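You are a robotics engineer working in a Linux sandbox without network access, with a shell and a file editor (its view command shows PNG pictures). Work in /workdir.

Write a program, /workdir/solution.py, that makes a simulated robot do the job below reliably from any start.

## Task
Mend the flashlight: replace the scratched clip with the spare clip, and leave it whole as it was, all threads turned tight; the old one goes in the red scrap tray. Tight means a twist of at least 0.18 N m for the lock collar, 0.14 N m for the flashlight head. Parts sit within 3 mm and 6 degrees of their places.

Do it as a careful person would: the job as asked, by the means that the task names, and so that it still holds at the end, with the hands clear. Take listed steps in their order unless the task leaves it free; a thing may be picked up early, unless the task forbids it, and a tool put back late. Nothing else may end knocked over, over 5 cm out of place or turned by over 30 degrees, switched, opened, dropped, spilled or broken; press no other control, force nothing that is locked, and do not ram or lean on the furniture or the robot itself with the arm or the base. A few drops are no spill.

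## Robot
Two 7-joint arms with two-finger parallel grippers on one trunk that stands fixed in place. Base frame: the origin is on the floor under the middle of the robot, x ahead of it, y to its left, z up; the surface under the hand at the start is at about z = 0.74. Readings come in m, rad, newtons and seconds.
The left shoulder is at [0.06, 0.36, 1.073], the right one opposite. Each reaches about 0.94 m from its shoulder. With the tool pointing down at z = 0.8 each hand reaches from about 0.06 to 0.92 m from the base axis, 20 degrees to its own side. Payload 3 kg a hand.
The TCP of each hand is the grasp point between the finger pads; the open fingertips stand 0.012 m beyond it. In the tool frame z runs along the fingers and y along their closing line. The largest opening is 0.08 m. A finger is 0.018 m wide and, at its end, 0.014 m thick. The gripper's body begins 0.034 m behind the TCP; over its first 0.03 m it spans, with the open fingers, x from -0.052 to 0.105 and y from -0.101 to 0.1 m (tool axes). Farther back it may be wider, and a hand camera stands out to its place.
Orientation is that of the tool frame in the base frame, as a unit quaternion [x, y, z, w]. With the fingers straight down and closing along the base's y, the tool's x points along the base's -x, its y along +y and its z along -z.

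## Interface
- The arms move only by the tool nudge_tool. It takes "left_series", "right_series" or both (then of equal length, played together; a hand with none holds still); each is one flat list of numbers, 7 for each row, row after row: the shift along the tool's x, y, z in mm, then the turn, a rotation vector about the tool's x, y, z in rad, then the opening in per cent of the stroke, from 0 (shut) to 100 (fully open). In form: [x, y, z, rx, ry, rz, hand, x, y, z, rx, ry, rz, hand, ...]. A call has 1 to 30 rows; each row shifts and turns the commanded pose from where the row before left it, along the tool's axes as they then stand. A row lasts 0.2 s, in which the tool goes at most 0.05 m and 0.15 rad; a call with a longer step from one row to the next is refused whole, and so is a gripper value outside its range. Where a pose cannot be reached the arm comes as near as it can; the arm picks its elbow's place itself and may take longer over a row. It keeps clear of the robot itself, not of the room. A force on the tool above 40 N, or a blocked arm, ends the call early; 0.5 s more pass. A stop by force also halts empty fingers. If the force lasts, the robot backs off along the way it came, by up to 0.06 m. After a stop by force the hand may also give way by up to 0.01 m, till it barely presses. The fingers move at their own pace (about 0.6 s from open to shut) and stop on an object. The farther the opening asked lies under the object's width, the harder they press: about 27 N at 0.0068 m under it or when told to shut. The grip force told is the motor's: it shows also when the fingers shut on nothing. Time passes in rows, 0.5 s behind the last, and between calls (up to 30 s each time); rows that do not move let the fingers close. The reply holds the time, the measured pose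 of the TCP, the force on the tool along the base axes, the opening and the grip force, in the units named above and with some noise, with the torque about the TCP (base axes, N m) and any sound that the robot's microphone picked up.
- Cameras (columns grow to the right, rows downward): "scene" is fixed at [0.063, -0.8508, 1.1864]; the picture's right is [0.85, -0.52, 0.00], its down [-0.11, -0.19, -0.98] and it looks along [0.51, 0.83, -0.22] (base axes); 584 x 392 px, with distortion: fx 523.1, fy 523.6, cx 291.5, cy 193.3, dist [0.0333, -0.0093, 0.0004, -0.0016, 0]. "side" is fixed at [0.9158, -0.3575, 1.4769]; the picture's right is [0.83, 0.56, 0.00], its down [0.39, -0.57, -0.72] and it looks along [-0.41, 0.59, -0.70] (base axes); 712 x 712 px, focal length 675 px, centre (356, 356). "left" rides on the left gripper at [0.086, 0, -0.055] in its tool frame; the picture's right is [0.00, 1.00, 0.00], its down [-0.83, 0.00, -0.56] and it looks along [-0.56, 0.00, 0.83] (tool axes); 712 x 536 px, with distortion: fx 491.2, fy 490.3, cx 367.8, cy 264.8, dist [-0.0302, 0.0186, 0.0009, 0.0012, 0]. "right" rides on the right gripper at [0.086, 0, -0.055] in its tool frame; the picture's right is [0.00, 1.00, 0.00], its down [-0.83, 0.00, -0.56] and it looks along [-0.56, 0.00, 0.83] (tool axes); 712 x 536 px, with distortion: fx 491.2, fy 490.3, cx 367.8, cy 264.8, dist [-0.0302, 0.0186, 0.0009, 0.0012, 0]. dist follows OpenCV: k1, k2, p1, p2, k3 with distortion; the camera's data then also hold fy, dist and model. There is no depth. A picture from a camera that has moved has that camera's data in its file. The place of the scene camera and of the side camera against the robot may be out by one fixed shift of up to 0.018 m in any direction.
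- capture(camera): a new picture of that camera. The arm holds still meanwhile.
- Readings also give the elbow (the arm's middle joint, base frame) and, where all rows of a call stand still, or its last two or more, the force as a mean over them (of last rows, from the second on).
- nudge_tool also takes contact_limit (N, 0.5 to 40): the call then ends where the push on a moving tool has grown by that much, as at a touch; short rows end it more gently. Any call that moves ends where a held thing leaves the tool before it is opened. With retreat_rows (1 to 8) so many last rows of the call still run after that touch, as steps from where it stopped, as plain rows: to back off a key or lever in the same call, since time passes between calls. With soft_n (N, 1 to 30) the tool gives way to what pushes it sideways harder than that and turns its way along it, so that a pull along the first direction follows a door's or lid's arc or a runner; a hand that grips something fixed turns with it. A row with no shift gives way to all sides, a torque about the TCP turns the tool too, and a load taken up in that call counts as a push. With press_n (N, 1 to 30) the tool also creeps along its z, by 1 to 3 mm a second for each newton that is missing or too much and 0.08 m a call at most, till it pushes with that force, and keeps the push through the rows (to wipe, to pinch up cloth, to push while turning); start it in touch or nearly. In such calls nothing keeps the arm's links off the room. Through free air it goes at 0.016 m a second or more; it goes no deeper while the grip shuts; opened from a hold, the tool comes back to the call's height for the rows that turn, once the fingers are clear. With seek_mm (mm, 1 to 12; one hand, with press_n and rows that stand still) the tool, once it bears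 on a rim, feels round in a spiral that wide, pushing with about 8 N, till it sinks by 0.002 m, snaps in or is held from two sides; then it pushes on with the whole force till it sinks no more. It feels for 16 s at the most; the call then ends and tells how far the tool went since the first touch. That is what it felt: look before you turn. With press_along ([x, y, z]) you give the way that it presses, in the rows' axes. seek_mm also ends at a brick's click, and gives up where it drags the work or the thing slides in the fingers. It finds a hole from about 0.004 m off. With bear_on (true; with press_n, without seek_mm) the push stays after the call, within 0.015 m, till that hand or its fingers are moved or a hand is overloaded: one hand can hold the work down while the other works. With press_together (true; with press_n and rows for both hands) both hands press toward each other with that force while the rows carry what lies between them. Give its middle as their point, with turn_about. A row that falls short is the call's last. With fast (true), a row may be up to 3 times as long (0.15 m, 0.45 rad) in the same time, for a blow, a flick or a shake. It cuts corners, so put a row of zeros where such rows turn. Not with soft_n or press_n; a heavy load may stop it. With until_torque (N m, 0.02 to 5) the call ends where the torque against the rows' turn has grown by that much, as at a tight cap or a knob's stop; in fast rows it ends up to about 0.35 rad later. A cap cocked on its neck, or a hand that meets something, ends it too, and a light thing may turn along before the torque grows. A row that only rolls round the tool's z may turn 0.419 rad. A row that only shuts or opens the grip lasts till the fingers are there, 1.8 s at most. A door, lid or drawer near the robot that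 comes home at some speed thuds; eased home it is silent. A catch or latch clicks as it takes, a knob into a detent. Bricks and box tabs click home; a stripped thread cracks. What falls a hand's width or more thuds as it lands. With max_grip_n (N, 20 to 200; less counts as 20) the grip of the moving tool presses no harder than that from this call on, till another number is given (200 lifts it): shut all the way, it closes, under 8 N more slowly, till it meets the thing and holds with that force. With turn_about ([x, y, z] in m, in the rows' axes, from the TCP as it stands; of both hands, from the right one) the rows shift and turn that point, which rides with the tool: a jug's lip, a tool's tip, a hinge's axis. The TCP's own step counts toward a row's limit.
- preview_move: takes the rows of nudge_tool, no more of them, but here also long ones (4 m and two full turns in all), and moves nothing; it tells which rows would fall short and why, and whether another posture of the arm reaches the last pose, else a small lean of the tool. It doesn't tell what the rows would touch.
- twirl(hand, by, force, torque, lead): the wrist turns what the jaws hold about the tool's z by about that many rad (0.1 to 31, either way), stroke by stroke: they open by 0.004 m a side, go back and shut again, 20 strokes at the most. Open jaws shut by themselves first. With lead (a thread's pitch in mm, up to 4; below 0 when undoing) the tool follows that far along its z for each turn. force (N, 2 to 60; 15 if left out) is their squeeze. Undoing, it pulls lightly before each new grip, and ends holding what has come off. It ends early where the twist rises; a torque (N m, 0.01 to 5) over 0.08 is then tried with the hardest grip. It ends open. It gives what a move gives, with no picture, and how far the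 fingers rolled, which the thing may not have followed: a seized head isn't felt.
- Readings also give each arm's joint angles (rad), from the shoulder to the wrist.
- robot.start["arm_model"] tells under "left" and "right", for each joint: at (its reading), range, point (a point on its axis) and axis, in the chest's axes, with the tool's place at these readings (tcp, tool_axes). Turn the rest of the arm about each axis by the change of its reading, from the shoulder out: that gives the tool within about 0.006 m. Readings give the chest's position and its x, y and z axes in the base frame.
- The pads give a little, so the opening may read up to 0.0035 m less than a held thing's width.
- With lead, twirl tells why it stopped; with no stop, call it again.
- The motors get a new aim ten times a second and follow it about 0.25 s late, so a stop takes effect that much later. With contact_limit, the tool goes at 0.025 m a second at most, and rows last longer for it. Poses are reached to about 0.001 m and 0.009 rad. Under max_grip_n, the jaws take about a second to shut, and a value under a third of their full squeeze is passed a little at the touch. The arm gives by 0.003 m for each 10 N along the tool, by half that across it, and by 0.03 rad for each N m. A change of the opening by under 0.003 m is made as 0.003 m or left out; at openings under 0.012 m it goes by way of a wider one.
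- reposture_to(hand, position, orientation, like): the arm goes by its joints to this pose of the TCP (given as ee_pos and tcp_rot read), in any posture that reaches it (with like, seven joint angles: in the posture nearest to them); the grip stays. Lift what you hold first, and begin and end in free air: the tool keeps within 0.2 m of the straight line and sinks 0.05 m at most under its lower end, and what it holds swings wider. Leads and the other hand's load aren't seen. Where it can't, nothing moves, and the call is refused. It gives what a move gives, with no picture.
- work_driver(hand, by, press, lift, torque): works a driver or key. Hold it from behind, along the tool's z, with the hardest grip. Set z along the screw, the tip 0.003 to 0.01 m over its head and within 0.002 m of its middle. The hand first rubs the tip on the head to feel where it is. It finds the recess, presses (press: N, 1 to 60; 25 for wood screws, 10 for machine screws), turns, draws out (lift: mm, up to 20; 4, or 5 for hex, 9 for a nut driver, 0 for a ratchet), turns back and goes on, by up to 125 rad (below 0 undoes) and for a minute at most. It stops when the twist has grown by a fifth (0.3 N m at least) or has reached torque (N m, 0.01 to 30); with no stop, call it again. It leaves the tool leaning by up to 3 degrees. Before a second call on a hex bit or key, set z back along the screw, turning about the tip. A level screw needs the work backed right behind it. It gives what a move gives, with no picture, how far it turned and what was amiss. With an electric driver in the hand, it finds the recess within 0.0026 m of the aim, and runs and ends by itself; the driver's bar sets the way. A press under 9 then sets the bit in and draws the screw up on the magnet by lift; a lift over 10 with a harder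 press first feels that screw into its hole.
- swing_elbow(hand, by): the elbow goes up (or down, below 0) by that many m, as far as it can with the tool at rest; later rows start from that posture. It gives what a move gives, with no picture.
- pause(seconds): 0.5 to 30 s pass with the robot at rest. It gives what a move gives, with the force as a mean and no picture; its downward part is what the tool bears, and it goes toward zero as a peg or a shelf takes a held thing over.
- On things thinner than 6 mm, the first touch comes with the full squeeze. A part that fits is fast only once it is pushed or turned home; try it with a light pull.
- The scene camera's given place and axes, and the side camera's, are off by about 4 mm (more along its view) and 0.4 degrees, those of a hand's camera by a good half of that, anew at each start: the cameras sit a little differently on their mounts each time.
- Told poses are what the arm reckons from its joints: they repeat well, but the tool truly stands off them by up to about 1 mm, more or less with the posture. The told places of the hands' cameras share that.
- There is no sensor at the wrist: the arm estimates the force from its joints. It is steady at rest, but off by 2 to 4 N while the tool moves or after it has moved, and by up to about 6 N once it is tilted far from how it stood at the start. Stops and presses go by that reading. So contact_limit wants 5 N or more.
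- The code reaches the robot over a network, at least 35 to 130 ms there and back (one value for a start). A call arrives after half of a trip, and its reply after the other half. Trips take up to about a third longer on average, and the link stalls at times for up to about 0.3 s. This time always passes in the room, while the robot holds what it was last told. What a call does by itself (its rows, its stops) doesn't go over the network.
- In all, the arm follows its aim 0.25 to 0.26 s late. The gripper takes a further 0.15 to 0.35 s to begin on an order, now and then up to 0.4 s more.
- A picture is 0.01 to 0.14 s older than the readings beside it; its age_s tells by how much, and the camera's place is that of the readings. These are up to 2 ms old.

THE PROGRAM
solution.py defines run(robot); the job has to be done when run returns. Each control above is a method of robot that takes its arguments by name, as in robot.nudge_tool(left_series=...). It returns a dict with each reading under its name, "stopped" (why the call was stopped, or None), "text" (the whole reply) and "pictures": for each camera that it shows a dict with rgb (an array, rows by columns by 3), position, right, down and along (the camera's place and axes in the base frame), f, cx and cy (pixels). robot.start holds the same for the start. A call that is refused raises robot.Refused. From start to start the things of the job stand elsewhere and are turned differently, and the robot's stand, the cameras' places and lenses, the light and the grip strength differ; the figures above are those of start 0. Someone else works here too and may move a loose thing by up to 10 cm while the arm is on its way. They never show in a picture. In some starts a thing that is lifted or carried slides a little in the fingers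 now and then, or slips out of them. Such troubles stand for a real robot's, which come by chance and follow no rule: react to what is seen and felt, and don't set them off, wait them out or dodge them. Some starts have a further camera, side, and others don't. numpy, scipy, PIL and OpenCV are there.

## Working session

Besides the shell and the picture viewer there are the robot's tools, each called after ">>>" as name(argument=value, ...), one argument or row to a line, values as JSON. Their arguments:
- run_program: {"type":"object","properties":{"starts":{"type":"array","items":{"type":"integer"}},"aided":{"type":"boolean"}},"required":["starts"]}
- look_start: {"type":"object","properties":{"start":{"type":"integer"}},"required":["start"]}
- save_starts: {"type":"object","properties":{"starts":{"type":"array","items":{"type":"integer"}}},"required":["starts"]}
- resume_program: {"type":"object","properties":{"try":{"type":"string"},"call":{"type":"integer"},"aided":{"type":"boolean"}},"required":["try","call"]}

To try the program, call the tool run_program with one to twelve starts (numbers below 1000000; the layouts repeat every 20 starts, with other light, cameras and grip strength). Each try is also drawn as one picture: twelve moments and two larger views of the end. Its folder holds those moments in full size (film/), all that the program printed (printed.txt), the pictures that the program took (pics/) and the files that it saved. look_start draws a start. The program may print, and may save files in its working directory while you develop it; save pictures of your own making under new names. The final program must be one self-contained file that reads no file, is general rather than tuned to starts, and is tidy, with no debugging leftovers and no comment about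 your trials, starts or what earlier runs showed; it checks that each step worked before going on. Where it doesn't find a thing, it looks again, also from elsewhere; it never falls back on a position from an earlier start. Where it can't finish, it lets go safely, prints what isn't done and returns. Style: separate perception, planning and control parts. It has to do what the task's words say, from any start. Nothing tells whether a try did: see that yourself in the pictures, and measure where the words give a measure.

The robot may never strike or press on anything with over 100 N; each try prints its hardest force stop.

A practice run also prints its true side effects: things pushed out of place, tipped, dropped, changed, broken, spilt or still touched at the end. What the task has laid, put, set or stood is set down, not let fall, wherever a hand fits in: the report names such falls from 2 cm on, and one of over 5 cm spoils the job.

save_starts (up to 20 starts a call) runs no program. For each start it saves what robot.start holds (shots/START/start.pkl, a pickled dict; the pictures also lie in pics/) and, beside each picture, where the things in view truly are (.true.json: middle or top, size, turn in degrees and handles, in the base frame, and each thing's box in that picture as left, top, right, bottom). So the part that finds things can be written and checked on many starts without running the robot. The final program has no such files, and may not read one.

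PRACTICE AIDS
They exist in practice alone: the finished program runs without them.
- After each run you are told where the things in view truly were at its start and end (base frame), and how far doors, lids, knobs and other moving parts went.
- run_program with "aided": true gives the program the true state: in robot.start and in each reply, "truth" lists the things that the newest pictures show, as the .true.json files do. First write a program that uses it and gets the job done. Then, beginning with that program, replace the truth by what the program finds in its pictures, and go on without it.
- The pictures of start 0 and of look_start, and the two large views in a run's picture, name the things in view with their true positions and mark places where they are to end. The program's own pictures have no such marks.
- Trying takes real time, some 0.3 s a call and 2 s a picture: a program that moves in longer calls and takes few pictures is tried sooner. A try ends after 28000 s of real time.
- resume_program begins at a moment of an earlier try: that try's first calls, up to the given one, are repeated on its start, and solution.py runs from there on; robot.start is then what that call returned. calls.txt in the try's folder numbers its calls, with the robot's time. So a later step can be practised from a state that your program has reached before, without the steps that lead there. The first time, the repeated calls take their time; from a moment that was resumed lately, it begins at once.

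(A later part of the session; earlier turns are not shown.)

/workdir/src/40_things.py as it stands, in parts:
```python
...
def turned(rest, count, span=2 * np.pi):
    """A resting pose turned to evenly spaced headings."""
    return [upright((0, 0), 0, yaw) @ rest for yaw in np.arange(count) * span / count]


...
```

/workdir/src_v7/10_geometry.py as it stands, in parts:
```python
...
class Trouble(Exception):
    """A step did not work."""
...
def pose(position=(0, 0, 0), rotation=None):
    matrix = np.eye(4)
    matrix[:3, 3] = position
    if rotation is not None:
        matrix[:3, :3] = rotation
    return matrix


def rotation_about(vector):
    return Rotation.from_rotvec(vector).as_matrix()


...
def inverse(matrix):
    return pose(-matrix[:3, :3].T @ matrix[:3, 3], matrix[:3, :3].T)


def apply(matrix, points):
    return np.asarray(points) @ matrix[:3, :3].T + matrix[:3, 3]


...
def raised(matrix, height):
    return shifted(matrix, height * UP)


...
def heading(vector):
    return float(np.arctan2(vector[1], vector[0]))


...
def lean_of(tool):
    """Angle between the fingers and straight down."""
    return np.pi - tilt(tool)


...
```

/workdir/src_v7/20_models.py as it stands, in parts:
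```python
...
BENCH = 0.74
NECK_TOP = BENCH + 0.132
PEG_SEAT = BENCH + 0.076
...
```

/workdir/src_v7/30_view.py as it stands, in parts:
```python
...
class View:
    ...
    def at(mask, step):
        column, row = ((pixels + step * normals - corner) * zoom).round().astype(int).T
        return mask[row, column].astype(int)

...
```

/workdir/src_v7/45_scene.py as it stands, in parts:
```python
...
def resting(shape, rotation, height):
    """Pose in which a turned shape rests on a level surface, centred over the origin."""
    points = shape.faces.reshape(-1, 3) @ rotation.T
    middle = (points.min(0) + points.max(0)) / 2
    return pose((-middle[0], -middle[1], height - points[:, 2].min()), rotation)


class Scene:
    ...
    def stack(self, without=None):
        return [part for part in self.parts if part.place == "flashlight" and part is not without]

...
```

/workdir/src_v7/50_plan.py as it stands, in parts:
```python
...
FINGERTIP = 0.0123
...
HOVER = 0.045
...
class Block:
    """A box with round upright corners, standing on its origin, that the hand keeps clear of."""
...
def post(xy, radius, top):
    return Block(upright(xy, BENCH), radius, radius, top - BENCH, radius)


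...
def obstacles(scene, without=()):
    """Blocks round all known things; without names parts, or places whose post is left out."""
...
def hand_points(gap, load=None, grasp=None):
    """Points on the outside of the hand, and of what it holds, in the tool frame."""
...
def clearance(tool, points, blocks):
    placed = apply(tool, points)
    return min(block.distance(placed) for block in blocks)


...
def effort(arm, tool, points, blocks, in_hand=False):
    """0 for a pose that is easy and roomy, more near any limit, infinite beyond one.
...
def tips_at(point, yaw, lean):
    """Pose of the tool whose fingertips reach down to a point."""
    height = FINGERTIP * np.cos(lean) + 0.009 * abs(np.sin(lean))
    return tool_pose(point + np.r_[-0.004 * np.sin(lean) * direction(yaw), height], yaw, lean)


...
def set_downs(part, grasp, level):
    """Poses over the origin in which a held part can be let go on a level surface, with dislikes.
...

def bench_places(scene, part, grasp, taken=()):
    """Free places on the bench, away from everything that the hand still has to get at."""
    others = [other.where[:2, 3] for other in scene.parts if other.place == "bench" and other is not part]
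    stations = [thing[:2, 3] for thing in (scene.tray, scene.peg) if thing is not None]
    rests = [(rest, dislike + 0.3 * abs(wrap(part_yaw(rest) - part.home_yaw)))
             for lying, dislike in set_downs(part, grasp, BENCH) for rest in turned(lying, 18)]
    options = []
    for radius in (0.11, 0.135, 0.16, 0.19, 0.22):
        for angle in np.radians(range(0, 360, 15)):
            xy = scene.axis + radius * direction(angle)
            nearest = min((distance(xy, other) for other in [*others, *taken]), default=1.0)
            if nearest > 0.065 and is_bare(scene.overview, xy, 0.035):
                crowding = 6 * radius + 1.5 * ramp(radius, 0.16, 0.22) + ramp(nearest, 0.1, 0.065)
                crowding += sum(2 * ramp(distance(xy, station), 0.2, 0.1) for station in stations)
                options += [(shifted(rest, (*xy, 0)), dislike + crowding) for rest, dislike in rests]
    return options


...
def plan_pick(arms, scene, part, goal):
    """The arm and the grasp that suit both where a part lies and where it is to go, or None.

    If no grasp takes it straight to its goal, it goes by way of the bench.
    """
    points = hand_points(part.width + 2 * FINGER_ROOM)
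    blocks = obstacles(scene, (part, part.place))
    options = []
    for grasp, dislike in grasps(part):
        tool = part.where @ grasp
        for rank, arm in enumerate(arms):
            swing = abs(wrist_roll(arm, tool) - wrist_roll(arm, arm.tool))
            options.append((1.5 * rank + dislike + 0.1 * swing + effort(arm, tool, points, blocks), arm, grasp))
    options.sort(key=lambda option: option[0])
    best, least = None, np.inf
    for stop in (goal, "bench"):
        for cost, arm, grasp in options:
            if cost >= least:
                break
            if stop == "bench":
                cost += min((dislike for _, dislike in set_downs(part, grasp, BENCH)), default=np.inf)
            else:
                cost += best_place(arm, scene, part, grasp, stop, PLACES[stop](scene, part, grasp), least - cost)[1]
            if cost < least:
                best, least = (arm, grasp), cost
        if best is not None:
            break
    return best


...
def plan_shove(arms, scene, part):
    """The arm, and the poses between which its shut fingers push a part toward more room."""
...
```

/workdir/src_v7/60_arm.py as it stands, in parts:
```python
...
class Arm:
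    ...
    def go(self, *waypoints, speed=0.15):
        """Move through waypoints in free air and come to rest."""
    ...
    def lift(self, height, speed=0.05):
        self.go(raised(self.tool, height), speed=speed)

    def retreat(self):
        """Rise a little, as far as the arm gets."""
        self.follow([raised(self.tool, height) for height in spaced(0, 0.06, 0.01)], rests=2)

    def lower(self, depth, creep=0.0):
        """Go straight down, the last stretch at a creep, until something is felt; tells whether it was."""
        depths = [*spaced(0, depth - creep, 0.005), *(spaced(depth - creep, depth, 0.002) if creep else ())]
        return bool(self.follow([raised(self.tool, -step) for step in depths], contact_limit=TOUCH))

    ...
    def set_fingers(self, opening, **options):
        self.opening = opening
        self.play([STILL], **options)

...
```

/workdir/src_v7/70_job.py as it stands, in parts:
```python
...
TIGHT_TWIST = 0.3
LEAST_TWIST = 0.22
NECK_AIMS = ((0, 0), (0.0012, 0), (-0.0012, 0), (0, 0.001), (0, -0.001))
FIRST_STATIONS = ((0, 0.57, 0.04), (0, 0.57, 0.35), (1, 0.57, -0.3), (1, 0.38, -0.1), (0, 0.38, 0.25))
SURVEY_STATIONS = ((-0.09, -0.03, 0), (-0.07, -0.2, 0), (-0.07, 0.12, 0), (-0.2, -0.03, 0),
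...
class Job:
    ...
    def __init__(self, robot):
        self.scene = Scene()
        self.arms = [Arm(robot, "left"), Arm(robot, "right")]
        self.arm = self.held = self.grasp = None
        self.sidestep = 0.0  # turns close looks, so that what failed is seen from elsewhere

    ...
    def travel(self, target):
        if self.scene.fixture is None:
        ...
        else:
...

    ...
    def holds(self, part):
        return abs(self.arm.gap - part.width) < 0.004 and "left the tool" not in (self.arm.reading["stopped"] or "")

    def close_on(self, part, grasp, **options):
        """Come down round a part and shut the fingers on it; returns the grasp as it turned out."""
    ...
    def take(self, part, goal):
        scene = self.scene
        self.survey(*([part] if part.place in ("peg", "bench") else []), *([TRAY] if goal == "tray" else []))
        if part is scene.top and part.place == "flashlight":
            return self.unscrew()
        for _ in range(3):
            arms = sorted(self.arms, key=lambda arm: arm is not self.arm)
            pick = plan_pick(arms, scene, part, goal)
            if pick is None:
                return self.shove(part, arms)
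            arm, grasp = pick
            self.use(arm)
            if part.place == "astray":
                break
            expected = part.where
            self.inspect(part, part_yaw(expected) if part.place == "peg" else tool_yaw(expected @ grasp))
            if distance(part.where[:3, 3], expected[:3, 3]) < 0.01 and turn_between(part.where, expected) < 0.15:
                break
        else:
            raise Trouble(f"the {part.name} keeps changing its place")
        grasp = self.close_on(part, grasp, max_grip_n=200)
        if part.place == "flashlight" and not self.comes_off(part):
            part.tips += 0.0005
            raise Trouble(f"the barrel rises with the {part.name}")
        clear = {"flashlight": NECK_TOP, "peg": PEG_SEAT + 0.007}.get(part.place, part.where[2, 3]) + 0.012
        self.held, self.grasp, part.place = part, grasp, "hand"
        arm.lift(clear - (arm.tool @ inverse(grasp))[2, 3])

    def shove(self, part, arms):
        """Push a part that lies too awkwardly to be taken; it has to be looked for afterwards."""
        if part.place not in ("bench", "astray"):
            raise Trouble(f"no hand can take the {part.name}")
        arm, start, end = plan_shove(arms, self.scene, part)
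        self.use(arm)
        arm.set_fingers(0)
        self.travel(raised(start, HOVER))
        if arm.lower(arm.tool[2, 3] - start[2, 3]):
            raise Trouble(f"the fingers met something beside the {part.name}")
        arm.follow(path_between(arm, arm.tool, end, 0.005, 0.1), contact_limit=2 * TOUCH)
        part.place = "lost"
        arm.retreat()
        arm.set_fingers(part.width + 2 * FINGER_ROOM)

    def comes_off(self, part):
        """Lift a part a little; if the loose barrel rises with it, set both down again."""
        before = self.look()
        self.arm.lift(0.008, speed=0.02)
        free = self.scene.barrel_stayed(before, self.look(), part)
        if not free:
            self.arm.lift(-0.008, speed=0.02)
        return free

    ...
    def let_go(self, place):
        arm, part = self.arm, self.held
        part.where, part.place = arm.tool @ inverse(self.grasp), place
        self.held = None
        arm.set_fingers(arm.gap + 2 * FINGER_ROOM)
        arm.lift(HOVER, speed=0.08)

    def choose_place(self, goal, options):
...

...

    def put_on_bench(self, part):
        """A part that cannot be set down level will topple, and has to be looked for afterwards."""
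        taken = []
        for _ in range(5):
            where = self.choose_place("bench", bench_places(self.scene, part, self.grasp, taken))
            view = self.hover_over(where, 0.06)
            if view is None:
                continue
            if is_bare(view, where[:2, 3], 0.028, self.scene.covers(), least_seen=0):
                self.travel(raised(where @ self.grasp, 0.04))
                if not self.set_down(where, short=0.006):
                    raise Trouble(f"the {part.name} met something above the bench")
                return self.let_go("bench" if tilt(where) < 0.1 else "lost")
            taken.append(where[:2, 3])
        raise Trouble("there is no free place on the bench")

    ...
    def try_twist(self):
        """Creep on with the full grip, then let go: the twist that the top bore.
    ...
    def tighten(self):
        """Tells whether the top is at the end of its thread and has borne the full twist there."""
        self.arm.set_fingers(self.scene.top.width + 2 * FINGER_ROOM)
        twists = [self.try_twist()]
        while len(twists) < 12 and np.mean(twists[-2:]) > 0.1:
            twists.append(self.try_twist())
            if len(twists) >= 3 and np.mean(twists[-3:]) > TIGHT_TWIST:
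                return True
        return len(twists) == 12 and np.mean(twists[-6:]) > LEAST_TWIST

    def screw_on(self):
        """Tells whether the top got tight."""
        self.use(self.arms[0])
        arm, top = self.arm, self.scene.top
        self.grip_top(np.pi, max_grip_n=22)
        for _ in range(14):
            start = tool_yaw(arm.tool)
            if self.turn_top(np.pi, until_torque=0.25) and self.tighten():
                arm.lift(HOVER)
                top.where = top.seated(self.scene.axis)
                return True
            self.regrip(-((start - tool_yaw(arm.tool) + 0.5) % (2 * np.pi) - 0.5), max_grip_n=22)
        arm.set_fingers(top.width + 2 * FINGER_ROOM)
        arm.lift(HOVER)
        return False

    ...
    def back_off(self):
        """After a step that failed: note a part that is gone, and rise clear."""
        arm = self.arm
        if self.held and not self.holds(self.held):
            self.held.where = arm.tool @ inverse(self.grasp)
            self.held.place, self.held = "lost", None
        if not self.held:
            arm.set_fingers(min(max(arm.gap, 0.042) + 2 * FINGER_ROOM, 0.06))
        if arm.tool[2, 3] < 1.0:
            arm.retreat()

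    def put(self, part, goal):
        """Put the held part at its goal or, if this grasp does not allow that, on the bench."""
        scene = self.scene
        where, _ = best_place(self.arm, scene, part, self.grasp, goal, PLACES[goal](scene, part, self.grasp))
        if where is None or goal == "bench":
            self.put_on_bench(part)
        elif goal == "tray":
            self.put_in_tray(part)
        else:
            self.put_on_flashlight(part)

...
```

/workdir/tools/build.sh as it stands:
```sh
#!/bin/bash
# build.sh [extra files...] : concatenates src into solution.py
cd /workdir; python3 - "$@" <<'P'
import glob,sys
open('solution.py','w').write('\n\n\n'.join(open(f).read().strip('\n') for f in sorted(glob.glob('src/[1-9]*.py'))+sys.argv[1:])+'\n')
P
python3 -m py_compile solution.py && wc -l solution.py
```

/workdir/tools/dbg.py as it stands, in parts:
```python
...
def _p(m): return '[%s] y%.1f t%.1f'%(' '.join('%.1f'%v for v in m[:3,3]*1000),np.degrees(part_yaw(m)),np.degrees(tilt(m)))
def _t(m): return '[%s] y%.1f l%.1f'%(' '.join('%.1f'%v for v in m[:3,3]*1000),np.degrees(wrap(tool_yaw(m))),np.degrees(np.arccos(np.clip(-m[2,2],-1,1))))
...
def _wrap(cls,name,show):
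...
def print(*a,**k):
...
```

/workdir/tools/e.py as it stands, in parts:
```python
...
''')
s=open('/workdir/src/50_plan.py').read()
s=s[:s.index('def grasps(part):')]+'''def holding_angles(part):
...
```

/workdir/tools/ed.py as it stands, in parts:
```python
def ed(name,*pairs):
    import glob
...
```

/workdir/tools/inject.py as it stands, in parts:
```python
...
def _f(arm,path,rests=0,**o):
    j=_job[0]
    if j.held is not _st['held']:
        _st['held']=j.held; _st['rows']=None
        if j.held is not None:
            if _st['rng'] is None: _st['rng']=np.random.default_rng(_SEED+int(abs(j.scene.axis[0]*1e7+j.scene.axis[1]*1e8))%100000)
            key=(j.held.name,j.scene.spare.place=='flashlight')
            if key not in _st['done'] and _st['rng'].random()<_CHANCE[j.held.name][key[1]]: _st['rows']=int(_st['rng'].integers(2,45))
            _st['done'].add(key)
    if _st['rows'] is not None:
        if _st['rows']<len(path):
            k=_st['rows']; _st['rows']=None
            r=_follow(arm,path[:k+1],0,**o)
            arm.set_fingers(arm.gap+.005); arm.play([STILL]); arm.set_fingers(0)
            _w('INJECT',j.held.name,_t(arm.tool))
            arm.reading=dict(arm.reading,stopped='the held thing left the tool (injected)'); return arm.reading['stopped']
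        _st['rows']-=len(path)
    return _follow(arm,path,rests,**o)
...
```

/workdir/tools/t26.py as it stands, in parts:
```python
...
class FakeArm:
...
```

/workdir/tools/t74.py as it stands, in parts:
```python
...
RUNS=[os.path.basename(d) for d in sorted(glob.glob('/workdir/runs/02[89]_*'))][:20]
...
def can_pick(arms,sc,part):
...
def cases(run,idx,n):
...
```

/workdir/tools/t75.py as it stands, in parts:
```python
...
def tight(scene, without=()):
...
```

```bash
cd /workdir/tools; cat > t76.py <<'P'
from t75 import *
def pinches2(part,tilts):
    body=apply(part.where,part.body.points[::2])
    cells=np.unique(np.round(body[:,:2]/.01),axis=0)*.01
    for yaw in np.arange(24)*np.pi/12:
        for lean,roll in tilts:
            seen=set()
            for xy in cells:
                near=body[np.linalg.norm(body[:,:2]-xy,axis=1)<.008]
                if not len(near): continue
                level=max(near[:,2].max()-.008,BENCH+.0005)
                tool=tips_at(np.r_[xy,level],yaw,lean)@pose(rotation=rotation_about((roll,0,0)))
                x,y,z=apply(inverse(tool),body).T
                swept=(np.abs(x)<.011)&(z<FINGERTIP+.002)
                bitten=(np.abs(x)<.006)&(z<FINGERTIP-.003)
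                if not bitten.any() or z[swept].min()<-.025: continue
                lo,hi=y[swept].min(),y[swept].max()
                if hi-lo>.05: continue
                tool=tool@pose((0,(lo+hi)/2,0))
                key=tuple(np.round(tool[:3,3]/.006))
                if key in seen: continue
                seen.add(key)
                yield tool,hi-lo,(hi-lo)-np.ptp(y[bitten])
def any_ok(arms,sc,part,tilts,blocks):
    for tool,w,skew in pinches2(part,tilts):
        pts=hand_points(w+.01)
        if any(effort(arm,tool,pts,blocks)<np.inf for arm in arms): return True
    return False
def one3(a):
    run,idx=a; out=[]; arms=[FakeArm('left'),FakeArm('right')]
    for sc,part,k in cases(run,idx,int(sys.argv[1])):
        blocks=tight(sc,(part,))
        if any_ok(arms,sc,part,[(l,0) for l in (0,.3,-.3,-.6)],blocks): continue
        r=[any_ok(arms,sc,part,[(l,0) for l in (.15,.45,-.15,-.45,-.75,-.9)],blocks),any_ok(arms,sc,part,[(l,r) for l in (0,.3,-.3,-.6) for r in(.25,-.25)],blocks)]
        card=sc.card; sc.card=None; r.append(any_ok(arms,sc,part,[(l,0) for l in (0,.3,-.3,-.6)],tight(sc,(part,)))); sc.card=card
        print(run[4:],k,(sc.axis*1000).round(),'part',((part.where[:2,3]-sc.axis)*1000).round(),round(np.degrees(heading(-part.where[:2,2]))),'peg',((sc.peg[:2,3]-sc.axis)*1000).round(),'tray',((sc.tray[:2,3]-sc.axis)*1000).round(),'card',round((card[:2,3]-sc.axis)@card[:2,0]*1000),'leans/roll/nocard',[int(x) for x in r],flush=True)
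    return out
if __name__=='__main__':
    Pool(2).map(one3,[(r,4) for r in RUNS])
P
timeout 570 python3 t76.py 4
```

```text
start58 4 [754.  69.] part [ 62. -30.] -128 peg [  79. -129.] tray [ -94. -149.] card 208 leans/roll/nocard [0, 0, 0]
start59 4 [755.  19.] part [ -4. -86.] 5 peg [ -18. -139.] tray [-99.  25.] card 201 leans/roll/nocard [0, 0, 0]
start62 4 [755. 170.] part [ 52. -24.] 73 peg [ 49. -95.] tray [ -95. -150.] card 180 leans/roll/nocard [0, 0, 0]
start62 0 [755. 170.] part [110. -34.] -79 peg [ 49. -95.] tray [ -95. -150.] card 180 leans/roll/nocard [1, 1, 0]
start59 4 [755.  19.] part [-10. -87.] 19 peg [ -18. -139.] tray [-99.  25.] card 201 leans/roll/nocard [0, 0, 0]
start62 0 [755. 170.] part [ 59. -53.] -154 peg [ 49. -95.] tray [ -95. -150.] card 180 leans/roll/nocard [0, 0, 0]
start65 0 [754.  19.] part [ 77. -77.] 167 peg [  51. -103.] tray [-78. -93.] card 224 leans/roll/nocard [0, 0, 0]
start69 4 [755. 169.] part [ 40. -29.] -31 peg [  83. -114.] tray [ -95. -150.] card 154 leans/roll/nocard [0, 0, 0]
start69 4 [755. 169.] part [ 50. -50.] -22 peg [  83. -114.] tray [ -95. -150.] card 154 leans/roll/nocard [0, 0, 0]
start59 4 [755.  19.] part [ -3. -86.] 5 peg [ -17. -139.] tray [-98.  25.] card 201 leans/roll/nocard [0, 0, 0]
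start65 0 [754.  19.] part [ 10. -79.] 34 peg [  51. -103.] tray [-78. -93.] card 224 leans/roll/nocard [0, 0, 0]
start73 3 [755.  20.] part [ 156. -121.] -55 peg [ 107. -141.] tray [ -39. -164.] card 213 leans/roll/nocard [0, 0, 0]
start73 0 [755.  20.] part [ 82. -38.] -169 peg [ 107. -141.] tray [ -39. -164.] card 213 leans/roll/nocard [1, 1, 0]
start59 4 [755.  19.] part [-10. -87.] 19 peg [ -17. -139.] tray [-98.  25.] card 201 leans/roll/nocard [0, 0, 0]
start74 4 [755.  70.] part [ 96. -38.] -170 peg [ -47. -226.] tray [-74. -98.] card 140 leans/roll/nocard [0, 0, 0]
start70 4 [755.  70.] part [ 54. -88.] -150 peg [  56. -152.] tray [ -95. -150.] card 130 leans/roll/nocard [0, 1, 0]
start75 4 [755.  70.] part [ 44. -41.] -49 peg [  39. -127.] tray [ -69. -114.] card 197 leans/roll/nocard [0, 0, 0]
start76 4 [755.  70.] part [ 64. -49.] -90 peg [   5. -212.] tray [ -95. -149.] card 156 leans/roll/nocard [0, 1, 0]
```

```bash
cd /workdir/tools; cat ed.py; cat > e80.py <<'P'
from ed import ed
ed('50',
'''        blocks += [post(scene.axis, 0.02, BENCH + 0.105), post(scene.axis, 0.013, NECK_TOP)]
''','''        girth = 0.02 if scene.stack() else 0.016
        blocks += [post(scene.axis, girth, BENCH + 0.105), post(scene.axis, 0.013, NECK_TOP)]
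''',
'''            blocks.append(post(scene.peg[:, 3], 0.02, PEG_SEAT + 0.007))
''','''            blocks.append(post(scene.peg[:, 3], 0.02 if scene.spare.place == "peg" else 0.015, PEG_SEAT + 0.007))
''',
'''            blocks += [Block(scene.tray @ pose((0.059 * side, 0, 0)), 0.008, 0.045, 0.025),
                       Block(scene.tray @ pose((0, 0.049 * side, 0)), 0.055, 0.008, 0.025)]
''','''            blocks += [Block(scene.tray @ pose((0.055 * side, 0, 0)), 0.004, 0.045, 0.025),
                       Block(scene.tray @ pose((0, 0.045 * side, 0)), 0.055, 0.004, 0.025)]
''',
'''SHOVE = 0.06
''','''SHOVE = 0.06
NIP_DEPTH = 0.008
NIP_ROOM = 0.005
''',
'''def awkwardness(arms, point, blocks):''','''def nips(part):
    """Ways to pinch a lying part anywhere: how slanted its sides are there, its width, and the tool's pose."""
    body = apply(part.where, part.body.points)
    for spot in np.unique(body[:, :2].round(2), axis=0):
        level = body[np.linalg.norm(body[:, :2] - spot, axis=1) < 0.008, 2].max() - NIP_DEPTH
        for yaw, lean in product(np.arange(24) * np.pi / 12, (0, 0.3, -0.3, -0.6)):
            tool = tips_at(np.r_[spot, max(level, BENCH + 0.0005)], yaw, lean)
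            x, y, z = apply(inverse(tool), body).T
            depth = FINGERTIP - z
            drift = -np.tan(lean) * depth / 2  # the fingers come straight down, however they lean
            passed = y[(depth > -0.002) & (np.abs(x - drift) < 0.011 + 0.15 * depth + np.abs(drift))]
            pinched = y[(depth > 0.003) & (np.abs(x) < 0.003)]
            if len(pinched) and z.min() > -0.03:
                slant = (np.ptp(passed) - np.ptp(pinched)) / 0.018
                yield slant, np.ptp(passed), tool @ pose((0, (passed.min() + passed.max()) / 2, 0))


def plan_nip(arms, scene, part):
    """The arm, grasp and opening with which to fetch a part out of a tight spot, or None."""
    blocks = obstacles(scene, (part,))
    best, least = None, np.inf
    for slant, width, tool in sorted(nips(part), key=lambda nip: nip[0]):
        if slant > 1 or 6 * slant >= least:
            break
        opening = width + 2 * NIP_ROOM
        points = hand_points(opening)
        for rank, arm in enumerate(arms):
            cost = 6 * slant + 1.5 * rank + effort(arm, tool, points, blocks)
            if cost < least:
                best, least = (arm, inverse(part.where) @ tool, opening), cost
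    return best


def awkwardness(arms, point, blocks):''')
P
python3 e80.py; cat > t77.py <<'P'
from t74 import *
t=tips_at(np.zeros(3),0,.5); print('up in tool',t[2,:3])
def one2(a):
    run,idx=a; out=[]; arms=[FakeArm('left'),FakeArm('right')]
    for sc,part,k in cases(run,idx,int(sys.argv[1])):
        t0=time.process_time(); info=None
        if can_pick(arms,sc,part): r='P'
        else:
            n=plan_nip(arms,sc,part); dt=time.process_time()-t0; r='N' if n else 'X'
            if n:
                tool=part.where@n[1]; sl=[s for s,w,t in nips(part) if np.allclose(t,tool)][0]
                info=(int(k),round(sl,2),round(n[2]*1000),round(np.degrees(lean_of(tool))),round(clearance(tool,hand_points(n[2]),obstacles(sc,(part,)))*1000),round(dt))
            try: plan_shove(arms,sc,part); r+='s'
            except Trouble: pass
        out.append((part.name,int(k),r,((part.where[:2,3]-sc.axis)*1000).round().tolist(),info))
    return out
if __name__=='__main__':
    for idx in map(int,sys.argv[2:]):
        t0=time.time(); R=sum(Pool(2).map(one2,[(r,idx) for r in RUNS]),[])
        print(R[0][0],len(R),Counter(r[2] for r in R).most_common(),'%.0fs'%(time.time()-t0)); print('   k,slant,open,lean,room,t',[tuple(map(float,r[4])) for r in R if r[4]],flush=True)
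P
timeout 570 python3 t77.py 4 4 2 1 0 | sed 's/\.0\b//g'
```

```text
def ed(name,*pairs):
    import glob
    f=glob.glob(f'/workdir/src/{name}*.py')[0]; s=open(f).read()
    for a,b in zip(pairs[::2],pairs[1::2]):
        assert s.count(a)==1,(s.count(a),a)
        s=s.replace(a,b)
    open(f,'w').write(s)
up in tool [-0.47942554  0.         -0.87758256]
spare clip 80 [('N', 51), ('X', 19), ('P', 7), ('Ns', 3)] 117s
   k,slant,open,lean,room,t [(3, 0.18, 18, 0, 14, 1), (4, 0.12, 74, 0, 2, 1), (3, 0.1, 16, 0, 2, 2), (0, 0.3, 18, 0, 15, 1), (0, 0.2, 44, 17, 3, 2), (0, 0.4, 49, 17, 5, 3), (0, 0.99, 34, 34, 2, 3), (0, 0.45, 43, 0, 2, 3), (4, 0.43, 23, 17, 9, 1), (0, 0.16, 23, 17, 6, 1), (0, 0.47, 25, 17, 3, 1), (3, 0.54, 26, 17, 1, 2), (0, 0.04, 21, 0, 7, 1), (0, 0.4, 79, 17, 6, 1), (0, 0.26, 25, 17, 13, 0), (0, 0.33, 44, 0, 8, 2), (4, 0.75, 31, 0, 6, 1), (0, 0.78, 34, 17, 1, 1), (0, 0.61, 21, 34, 14, 2), (0, 0.66, 32, 17, 6, 2), (4, 0.16, 18, 17, 11, 1), (4, 0.13, 17, 17, 17, 1), (0, 0.03, 20, 0, 6, 1), (0, 0.27, 23, 34, 2, 3), (3, 0.4, 19, 17, 1, 2), (3, 0.04, 15, 34, 10, 1), (4, 0.38, 23, 0, 3, 1), (0, 0.85, 34, 17, 3, 1), (3, 0.13, 17, 17, 1, 1), (3, 0.18, 18, 17, 9, 1), (3, 0.51, 25, 34, 11, 1), (0, 0.02, 44, 17, 4, 1), (4, 0, 79, 17, 4, 1), (4, 0.12, 74, 0, 2, 1), (3, 0.1, 16, 0, 1, 2), (0, 0.28, 18, 0, 15, 1), (0, 0.23, 20, 17, 5, 1), (3, 0.52, 37, 17, 3, 1), (3, 0.34, 22, 0, 3, 1), (0, 0.09, 22, 0, 3, 1), (0, 0.2, 24, 0, 5, 1), (0, 0.21, 43, 0, 12, 0), (4, 0.02, 14, 17, 8, 1), (0, 0.56, 27, 17, 5, 2), (3, 0.74, 35, 17, 11, 2), (3, 0.04, 15, 34, 7, 1), (0, 0.64, 25, 17, 9, 1), (0, 0.29, 19, 0, 12, 1), (4, 0.19, 17, 17, 3, 1), (4, 0.04, 15, 17, 4, 1), (0, 0.01, 20, 0, 22, 0), (3, 0.3, 21, 0, 6, 2), (3, 0.52, 37, 17, 4, 1), (3, 0.19, 17, 17, 4, 1)]
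grip ring 80 [('P', 71), ('N', 8), ('X', 1)] 23s
   k,slant,open,lean,room,t [(0, 0.01, 53, 0, 4, 3), (0, 0.01, 53, 17, 5, 3), (0, 0.18, 53, 17, 6, 3), (0, 0.5, 51, 17, 1, 1), (0, 0.46, 50, 17, 6, 4), (0, 0.01, 53, 17, 1, 4), (0, 0.02, 53, 17, 5, 2), (0, 0.41, 51, 17, 8, 3)]
lanyard ring 76 [('P', 64), ('N', 5), ('Ns', 5), ('X', 2)] 26s
   k,slant,open,lean,room,t [(0, 0.62, 49, 17, 12, 2), (0, 0.23, 51, 17, 9, 1), (0, 0.06, 55, 17, 14, 1), (0, 0.14, 52, 17, 12, 1), (0, 0.02, 45, 17, 4, 2), (0, 0.25, 24, 0, 6, 2), (0, 0.38, 46, 17, 5, 2), (0, 0.31, 47, 17, 5, 1), (0, 0.09, 52, 17, 14, 1), (0, 0.28, 52, 17, 11, 1)]
top 76 [('P', 67), ('Ns', 6), ('N', 2), ('X', 1)] 16s
   k,slant,open,lean,room,t [(0, 0.37, 50, 17, 10, 1), (1, 0.18, 60, 17, 9, 1), (1, 0.08, 50, 17, 12, 0), (1, 0.09, 50, 17, 20, 0), (1, 0.08, 50, 0, 16, 0), (0, 0.05, 51, 17, 12, 1), (1, 0.15, 52, 17, 19, 0), (1, 0.16, 51, 17, 15, 1)]
```

```bash
cd /workdir/tools; cat > e81.py <<'P'
from ed import ed
f='/workdir/src/50_plan.py'; s=open(f).read()
s=s[:s.index('\n\ndef awkwardness(')]; open(f,'w').write(s)
f='/workdir/src/70_job.py'; s=open(f).read()
a=s.index('    def shove(self'); b=s.index('    def comes_off(')
s=s[:a]+'''    def nip(self, part, grasp, opening):
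        """Pinch a part that lies too awkwardly for a proper grasp, and lift it clear of everything."""
        arm, target = self.arm, part.where @ grasp
        arm.missed.append(target)
        arm.opening = opening
        self.travel(raised(target, HOVER))
        if arm.lower(arm.tool[2, 3] - target[2, 3]):
            raise Trouble(f"the fingers met something on their way to the {part.name}")
        arm.set_fingers(0, max_grip_n=200)
        if arm.gap < THINNEST:
            raise Trouble(f"the fingers did not close on the {part.name}")
        self.held, self.grasp, self.nipping, part.place = part, grasp, True, "hand"
        arm.lift(NIP_LIFT)

'''+s[b:]
open(f,'w').write(s)
ed('50','SHOVE = 0.06\n','',
'''            if len(pinched) and z.min() > -0.03:''','''            if len(pinched) and np.ptp(passed) < 0.066 and z.min() > -0.03:''',
'''def bench_places(scene, part, grasp, taken=()):
    """Free places on the bench, away from everything that the hand still has to get at."""
''','''def bench_places(scene, part, grasp, taken=(), lyings=None):
    """Free places on the bench, away from everything that the hand still has to get at."""
''',
'''             for lying, dislike in set_downs(part, grasp, BENCH) for rest in turned(lying, 18)]''',
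'''             for lying, dislike in lyings or set_downs(part, grasp, BENCH) for rest in turned(lying, 18)]''',
'''                best, least = (arm, grasp), cost
        if best''','''                best, least = (arm, grasp, None), cost
        if best''')
ed('70',
'''NECK_AIMS =''','''THINNEST = 0.0008
NIP_LIFT = 0.16
NECK_AIMS =''',
'''        self.sidestep = 0.0  #''','''        self.nipping = False  # the held part is only pinched somewhere, and may have turned in the fingers
        self.sidestep = 0.0  #''',
'''        return abs(self.arm.gap - part.width) < 0.004 and "left the tool" not in (self.arm.reading["stopped"] or "")
''','''        fits = self.arm.gap > THINNEST if self.nipping else abs(self.arm.gap - part.width) < 0.004
        return fits and "left the tool" not in (self.arm.reading["stopped"] or "")
''',
'''            pick = plan_pick(arms, scene, part, goal)
            if pick is None:
                return self.shove(part, arms)
            arm, grasp = pick
''','''            pick = plan_pick(arms, scene, part, goal)
            if pick is None and part.place in ("bench", "astray"):
                pick = plan_nip(arms, scene, part)
            if pick is None:
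                raise Trouble(f"no hand can get at the {part.name}")
            arm, grasp, nip_opening = pick
''',
'''        grasp = self.close_on(part, grasp, max_grip_n=200)
''','''        if nip_opening:
            return self.nip(part, grasp, nip_opening)
        grasp = self.close_on(part, grasp, max_grip_n=200)
''',
'''        part.where, part.place = arm.tool @ inverse(self.grasp), place
        self.held = None
''','''        part.where, part.place = arm.tool @ inverse(self.grasp), place
        self.held, self.nipping = None, False
''',
'''    def put_on_bench(self, part):
        """A part that cannot be set down level will topple, and has to be looked for afterwards."""
''','''    def lay_in_the_open(self, part):
        """Lay a nipped part down as it lay, where there is room; it has to be looked for afterwards."""
        arm = self.arm
        lying = resting(part.body, (arm.tool @ inverse(self.grasp))[:3, :3], BENCH)
        options = bench_places(self.scene, part, self.grasp, lyings=[(raised(lying, 0.001), 0.0)])
        target = self.choose_place("bench", options) @ self.grasp
        self.travel(raised(target, NIP_LIFT))
        arm.go(raised(target, HOVER))
        arm.lower(HOVER + 0.001, creep=0.012)
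        self.let_go("lost")

    def put_on_bench(self, part):
        """A part that cannot be set down level will topple, and has to be looked for afterwards."""
        if self.nipping:
            return self.lay_in_the_open(part)
''',
'''            self.held.place, self.held = "lost", None
''','''            self.held.place, self.held, self.nipping = "lost", None, False
''',
'''        if where is None or goal == "bench":''','''        if where is None or goal == "bench" or self.nipping:''',
'''        twists = [self.try_twist()]
        while len(twists) < 12 and np.mean(twists[-2:]) > 0.1:
            twists.append(self.try_twist())
            if len(twists) >= 3 and np.mean(twists[-3:]) > TIGHT_TWIST:
                return True
        return len(twists) == 12 and np.mean(twists[-6:]) > LEAST_TWIST
''','''        twists = [self.try_twist() for _ in range(3)]
        while FREE_TWIST < np.mean(twists[-3:]) < TIGHT_TWIST and len(twists) < 16:
            twists.append(self.try_twist())
        return np.mean(twists[-3:]) >= TIGHT_TWIST or len(twists) == 16 and np.mean(twists[-6:]) > LEAST_TWIST
''',
'''        """Tells whether the top is at the end of its thread and has borne the full twist there."""''',
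'''        """Tells whether the top is at the end of its thread and has borne the full twist there.

        The pads slip over the head's corners, so it may take some tries until they lie on its flats.
        """''',
'''LEAST_TWIST = 0.22
''','''LEAST_TWIST = 0.22
FREE_TWIST = 0.07
''',
'''        for _ in range(14):
            start''','''        for _ in range(18):
            start''')
P
python3 e81.py; sed -i '/plan_shove/d' dbg.py; cat >> dbg.py <<'P'
_wrap(globals(),'plan_nip',lambda r,a,s,p:r and (p.name,r[0].side,_p(p.where),'world',_t(p.where@r[1]),'open %.0f'%(r[2]*1000)))
P
grep -n "missed" ../src/*.py; cat inject_lift.py
```

```text
../src/50_plan.py:137:    if any(distance(tool[:2, 3], missed[:2, 3]) < 0.03 and turn_between(tool, missed) < 0.15
../src/50_plan.py:138:           for missed in arm.missed):
../src/60_arm.py:24:        self.missed = []  # poses that turned out to be beyond the arm
../src/60_arm.py:70:            self.missed.append(waypoints[-1])
../src/70_job.py:237:        arm.missed.append(target)
../src/70_job.py:291:            self.arm.missed += [place @ self.grasp for place, _ in options if goal == "flashlight"]
# ---- development: let parts go at random moments ----
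_SEED,_CHANCE=3,{'top':(1,0),'lanyard ring':(.6,0),'grip ring':(.6,0),'scratched clip':(.6,0),'spare clip':(.6,0)}
MOST_TROUBLES=10
_st=dict(rng=None,held=None,rows=None,done=set())
_follow=Arm.follow
def _f(arm,path,rests=0,**o):
    j=_job[0]
    if j.held is not _st['held']:
        _st['held']=j.held; _st['rows']=None
        if j.held is not None:
            if _st['rng'] is None: _st['rng']=np.random.default_rng(_SEED+int(abs(j.scene.axis[0]*1e7+j.scene.axis[1]*1e8))%100000)
            key=(j.held.name,j.scene.spare.place=='flashlight')
            if key not in _st['done'] and _st['rng'].random()<_CHANCE[j.held.name][key[1]]: _st['rows']=int(_st['rng'].integers(0,2))
            _st['done'].add(key)
    if _st['rows'] is not None:
        if _st['rows']<len(path):
            k=_st['rows']; _st['rows']=None
            r=_follow(arm,path[:k+1],0,**o)
            arm.set_fingers(arm.gap+.005); arm.play([STILL]); arm.set_fingers(0)
            _w('INJECT',j.held.name,_t(arm.tool))
            arm.reading=dict(arm.reading,stopped='the held thing left the tool (injected)'); return arm.reading['stopped']
        _st['rows']-=len(path)
    return _follow(arm,path,rests,**o)
Arm.follow=_f
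```

```bash
cd /workdir/tools; cat > e82.py <<'P'
from ed import ed
ed('70',
'''        arm.missed.append(target)
        arm.opening = opening
        self.travel(raised(target, HOVER))
        if arm.lower(arm.tool[2, 3] - target[2, 3]):
            raise Trouble(f"the fingers met something on their way to the {part.name}")
        arm.set_fingers(0, max_grip_n=200)
        if arm.gap < THINNEST:
            raise Trouble(f"the fingers did not close on the {part.name}")
''','''        arm.opening = opening
        self.travel(raised(target, HOVER))
        blocked = arm.lower(arm.tool[2, 3] - target[2, 3])
        if not blocked:
            arm.set_fingers(0, max_grip_n=200)
        if blocked or arm.gap < THINNEST:
            arm.missed.append(target)
            arm.set_fingers(opening)
            arm.retreat()
            raise Trouble(f"the fingers did not get hold of the {part.name}")
''',
'''        options = bench_places(self.scene, part, self.grasp, lyings=[(raised(lying, 0.001), 0.0)])
        target = self.choose_place("bench", options) @ self.grasp
''','''        lyings = [(raised(lying, height), 1000 * height) for height in (0, 0.003, 0.008)]
        target = self.choose_place("bench", bench_places(self.scene, part, self.grasp, lyings=lyings)) @ self.grasp
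''',
'arm.lower(HOVER + 0.001, creep=0.012)','arm.lower(arm.tool[2, 3] - target[2, 3], creep=0.012)')
ed('60','# poses that turned out to be beyond the arm','# poses that turned out not to work')
P
python3 e82.py
sed -e "s/^_SEED,_CHANCE=.*/_SEED,_CHANCE=5,{'top':(0,.1),'lanyard ring':(.1,.1),'grip ring':(.1,.1),'scratched clip':(.3,0),'spare clip':(1,1)}/" -e "s/integers(2,45)/integers(12,34)/" inject.py > inject_spare.py; cd ..; tools/build.sh tools/dbg.py tools/inject_spare.py; grep -n "take\b\|put_on_flashlight" runs/041_start155/log.txt | sed -n '/t2[45]/p' | cut -c1-120 | head -20
```

```text
2099 solution.py
183:#122 t240 r travel<look_down_on<look_round<calibrate<use<take [750.3 66.1 905.5] y169.5 l10.1 gap79.9 G0 Fz 0.2 Tz -
186:#124 t246 r travel<look_down_on<inspect<take [790.5 -58.6 874.8] y22.0 l4.4 gap79.9 G0 Fz 0.7 Tz -0.16  
192:#126 t248 r travel<look_down_on<inspect<take [790.9 -57.9 874.7] y39.4 l4.7 gap79.9 G0 Fz -0.7 Tz -0.25  
197:#128 t251 r travel<close_on<take [793.8 -57.7 869.3] y38.7 l17.7 gap48.1 G0 Fz 0.6 Tz -0.04  
198:#129 t253 r lower<close_on<take [794.0 -57.9 828.4] y38.8 l17.7 gap48.1 G0 Fz 0.4 Tz -0.13  
199:#130 t254 r close_on<take [794.4 -57.1 824.0] y38.9 l18.2 gap48.1 G0 Fz 1.2 Tz -0.25  
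200:#131 t256 r set_fingers<close_on<take [794.4 -57.1 824.0] y38.9 l18.2 gap34.0 G31 Fz 1.1 Tz -0.24  
201:#132 t257 r lift<take [794.2 -57.1 843.1] y38.8 l18.2 gap34.0 G31 Fz 0.5 Tz -0.11  
```

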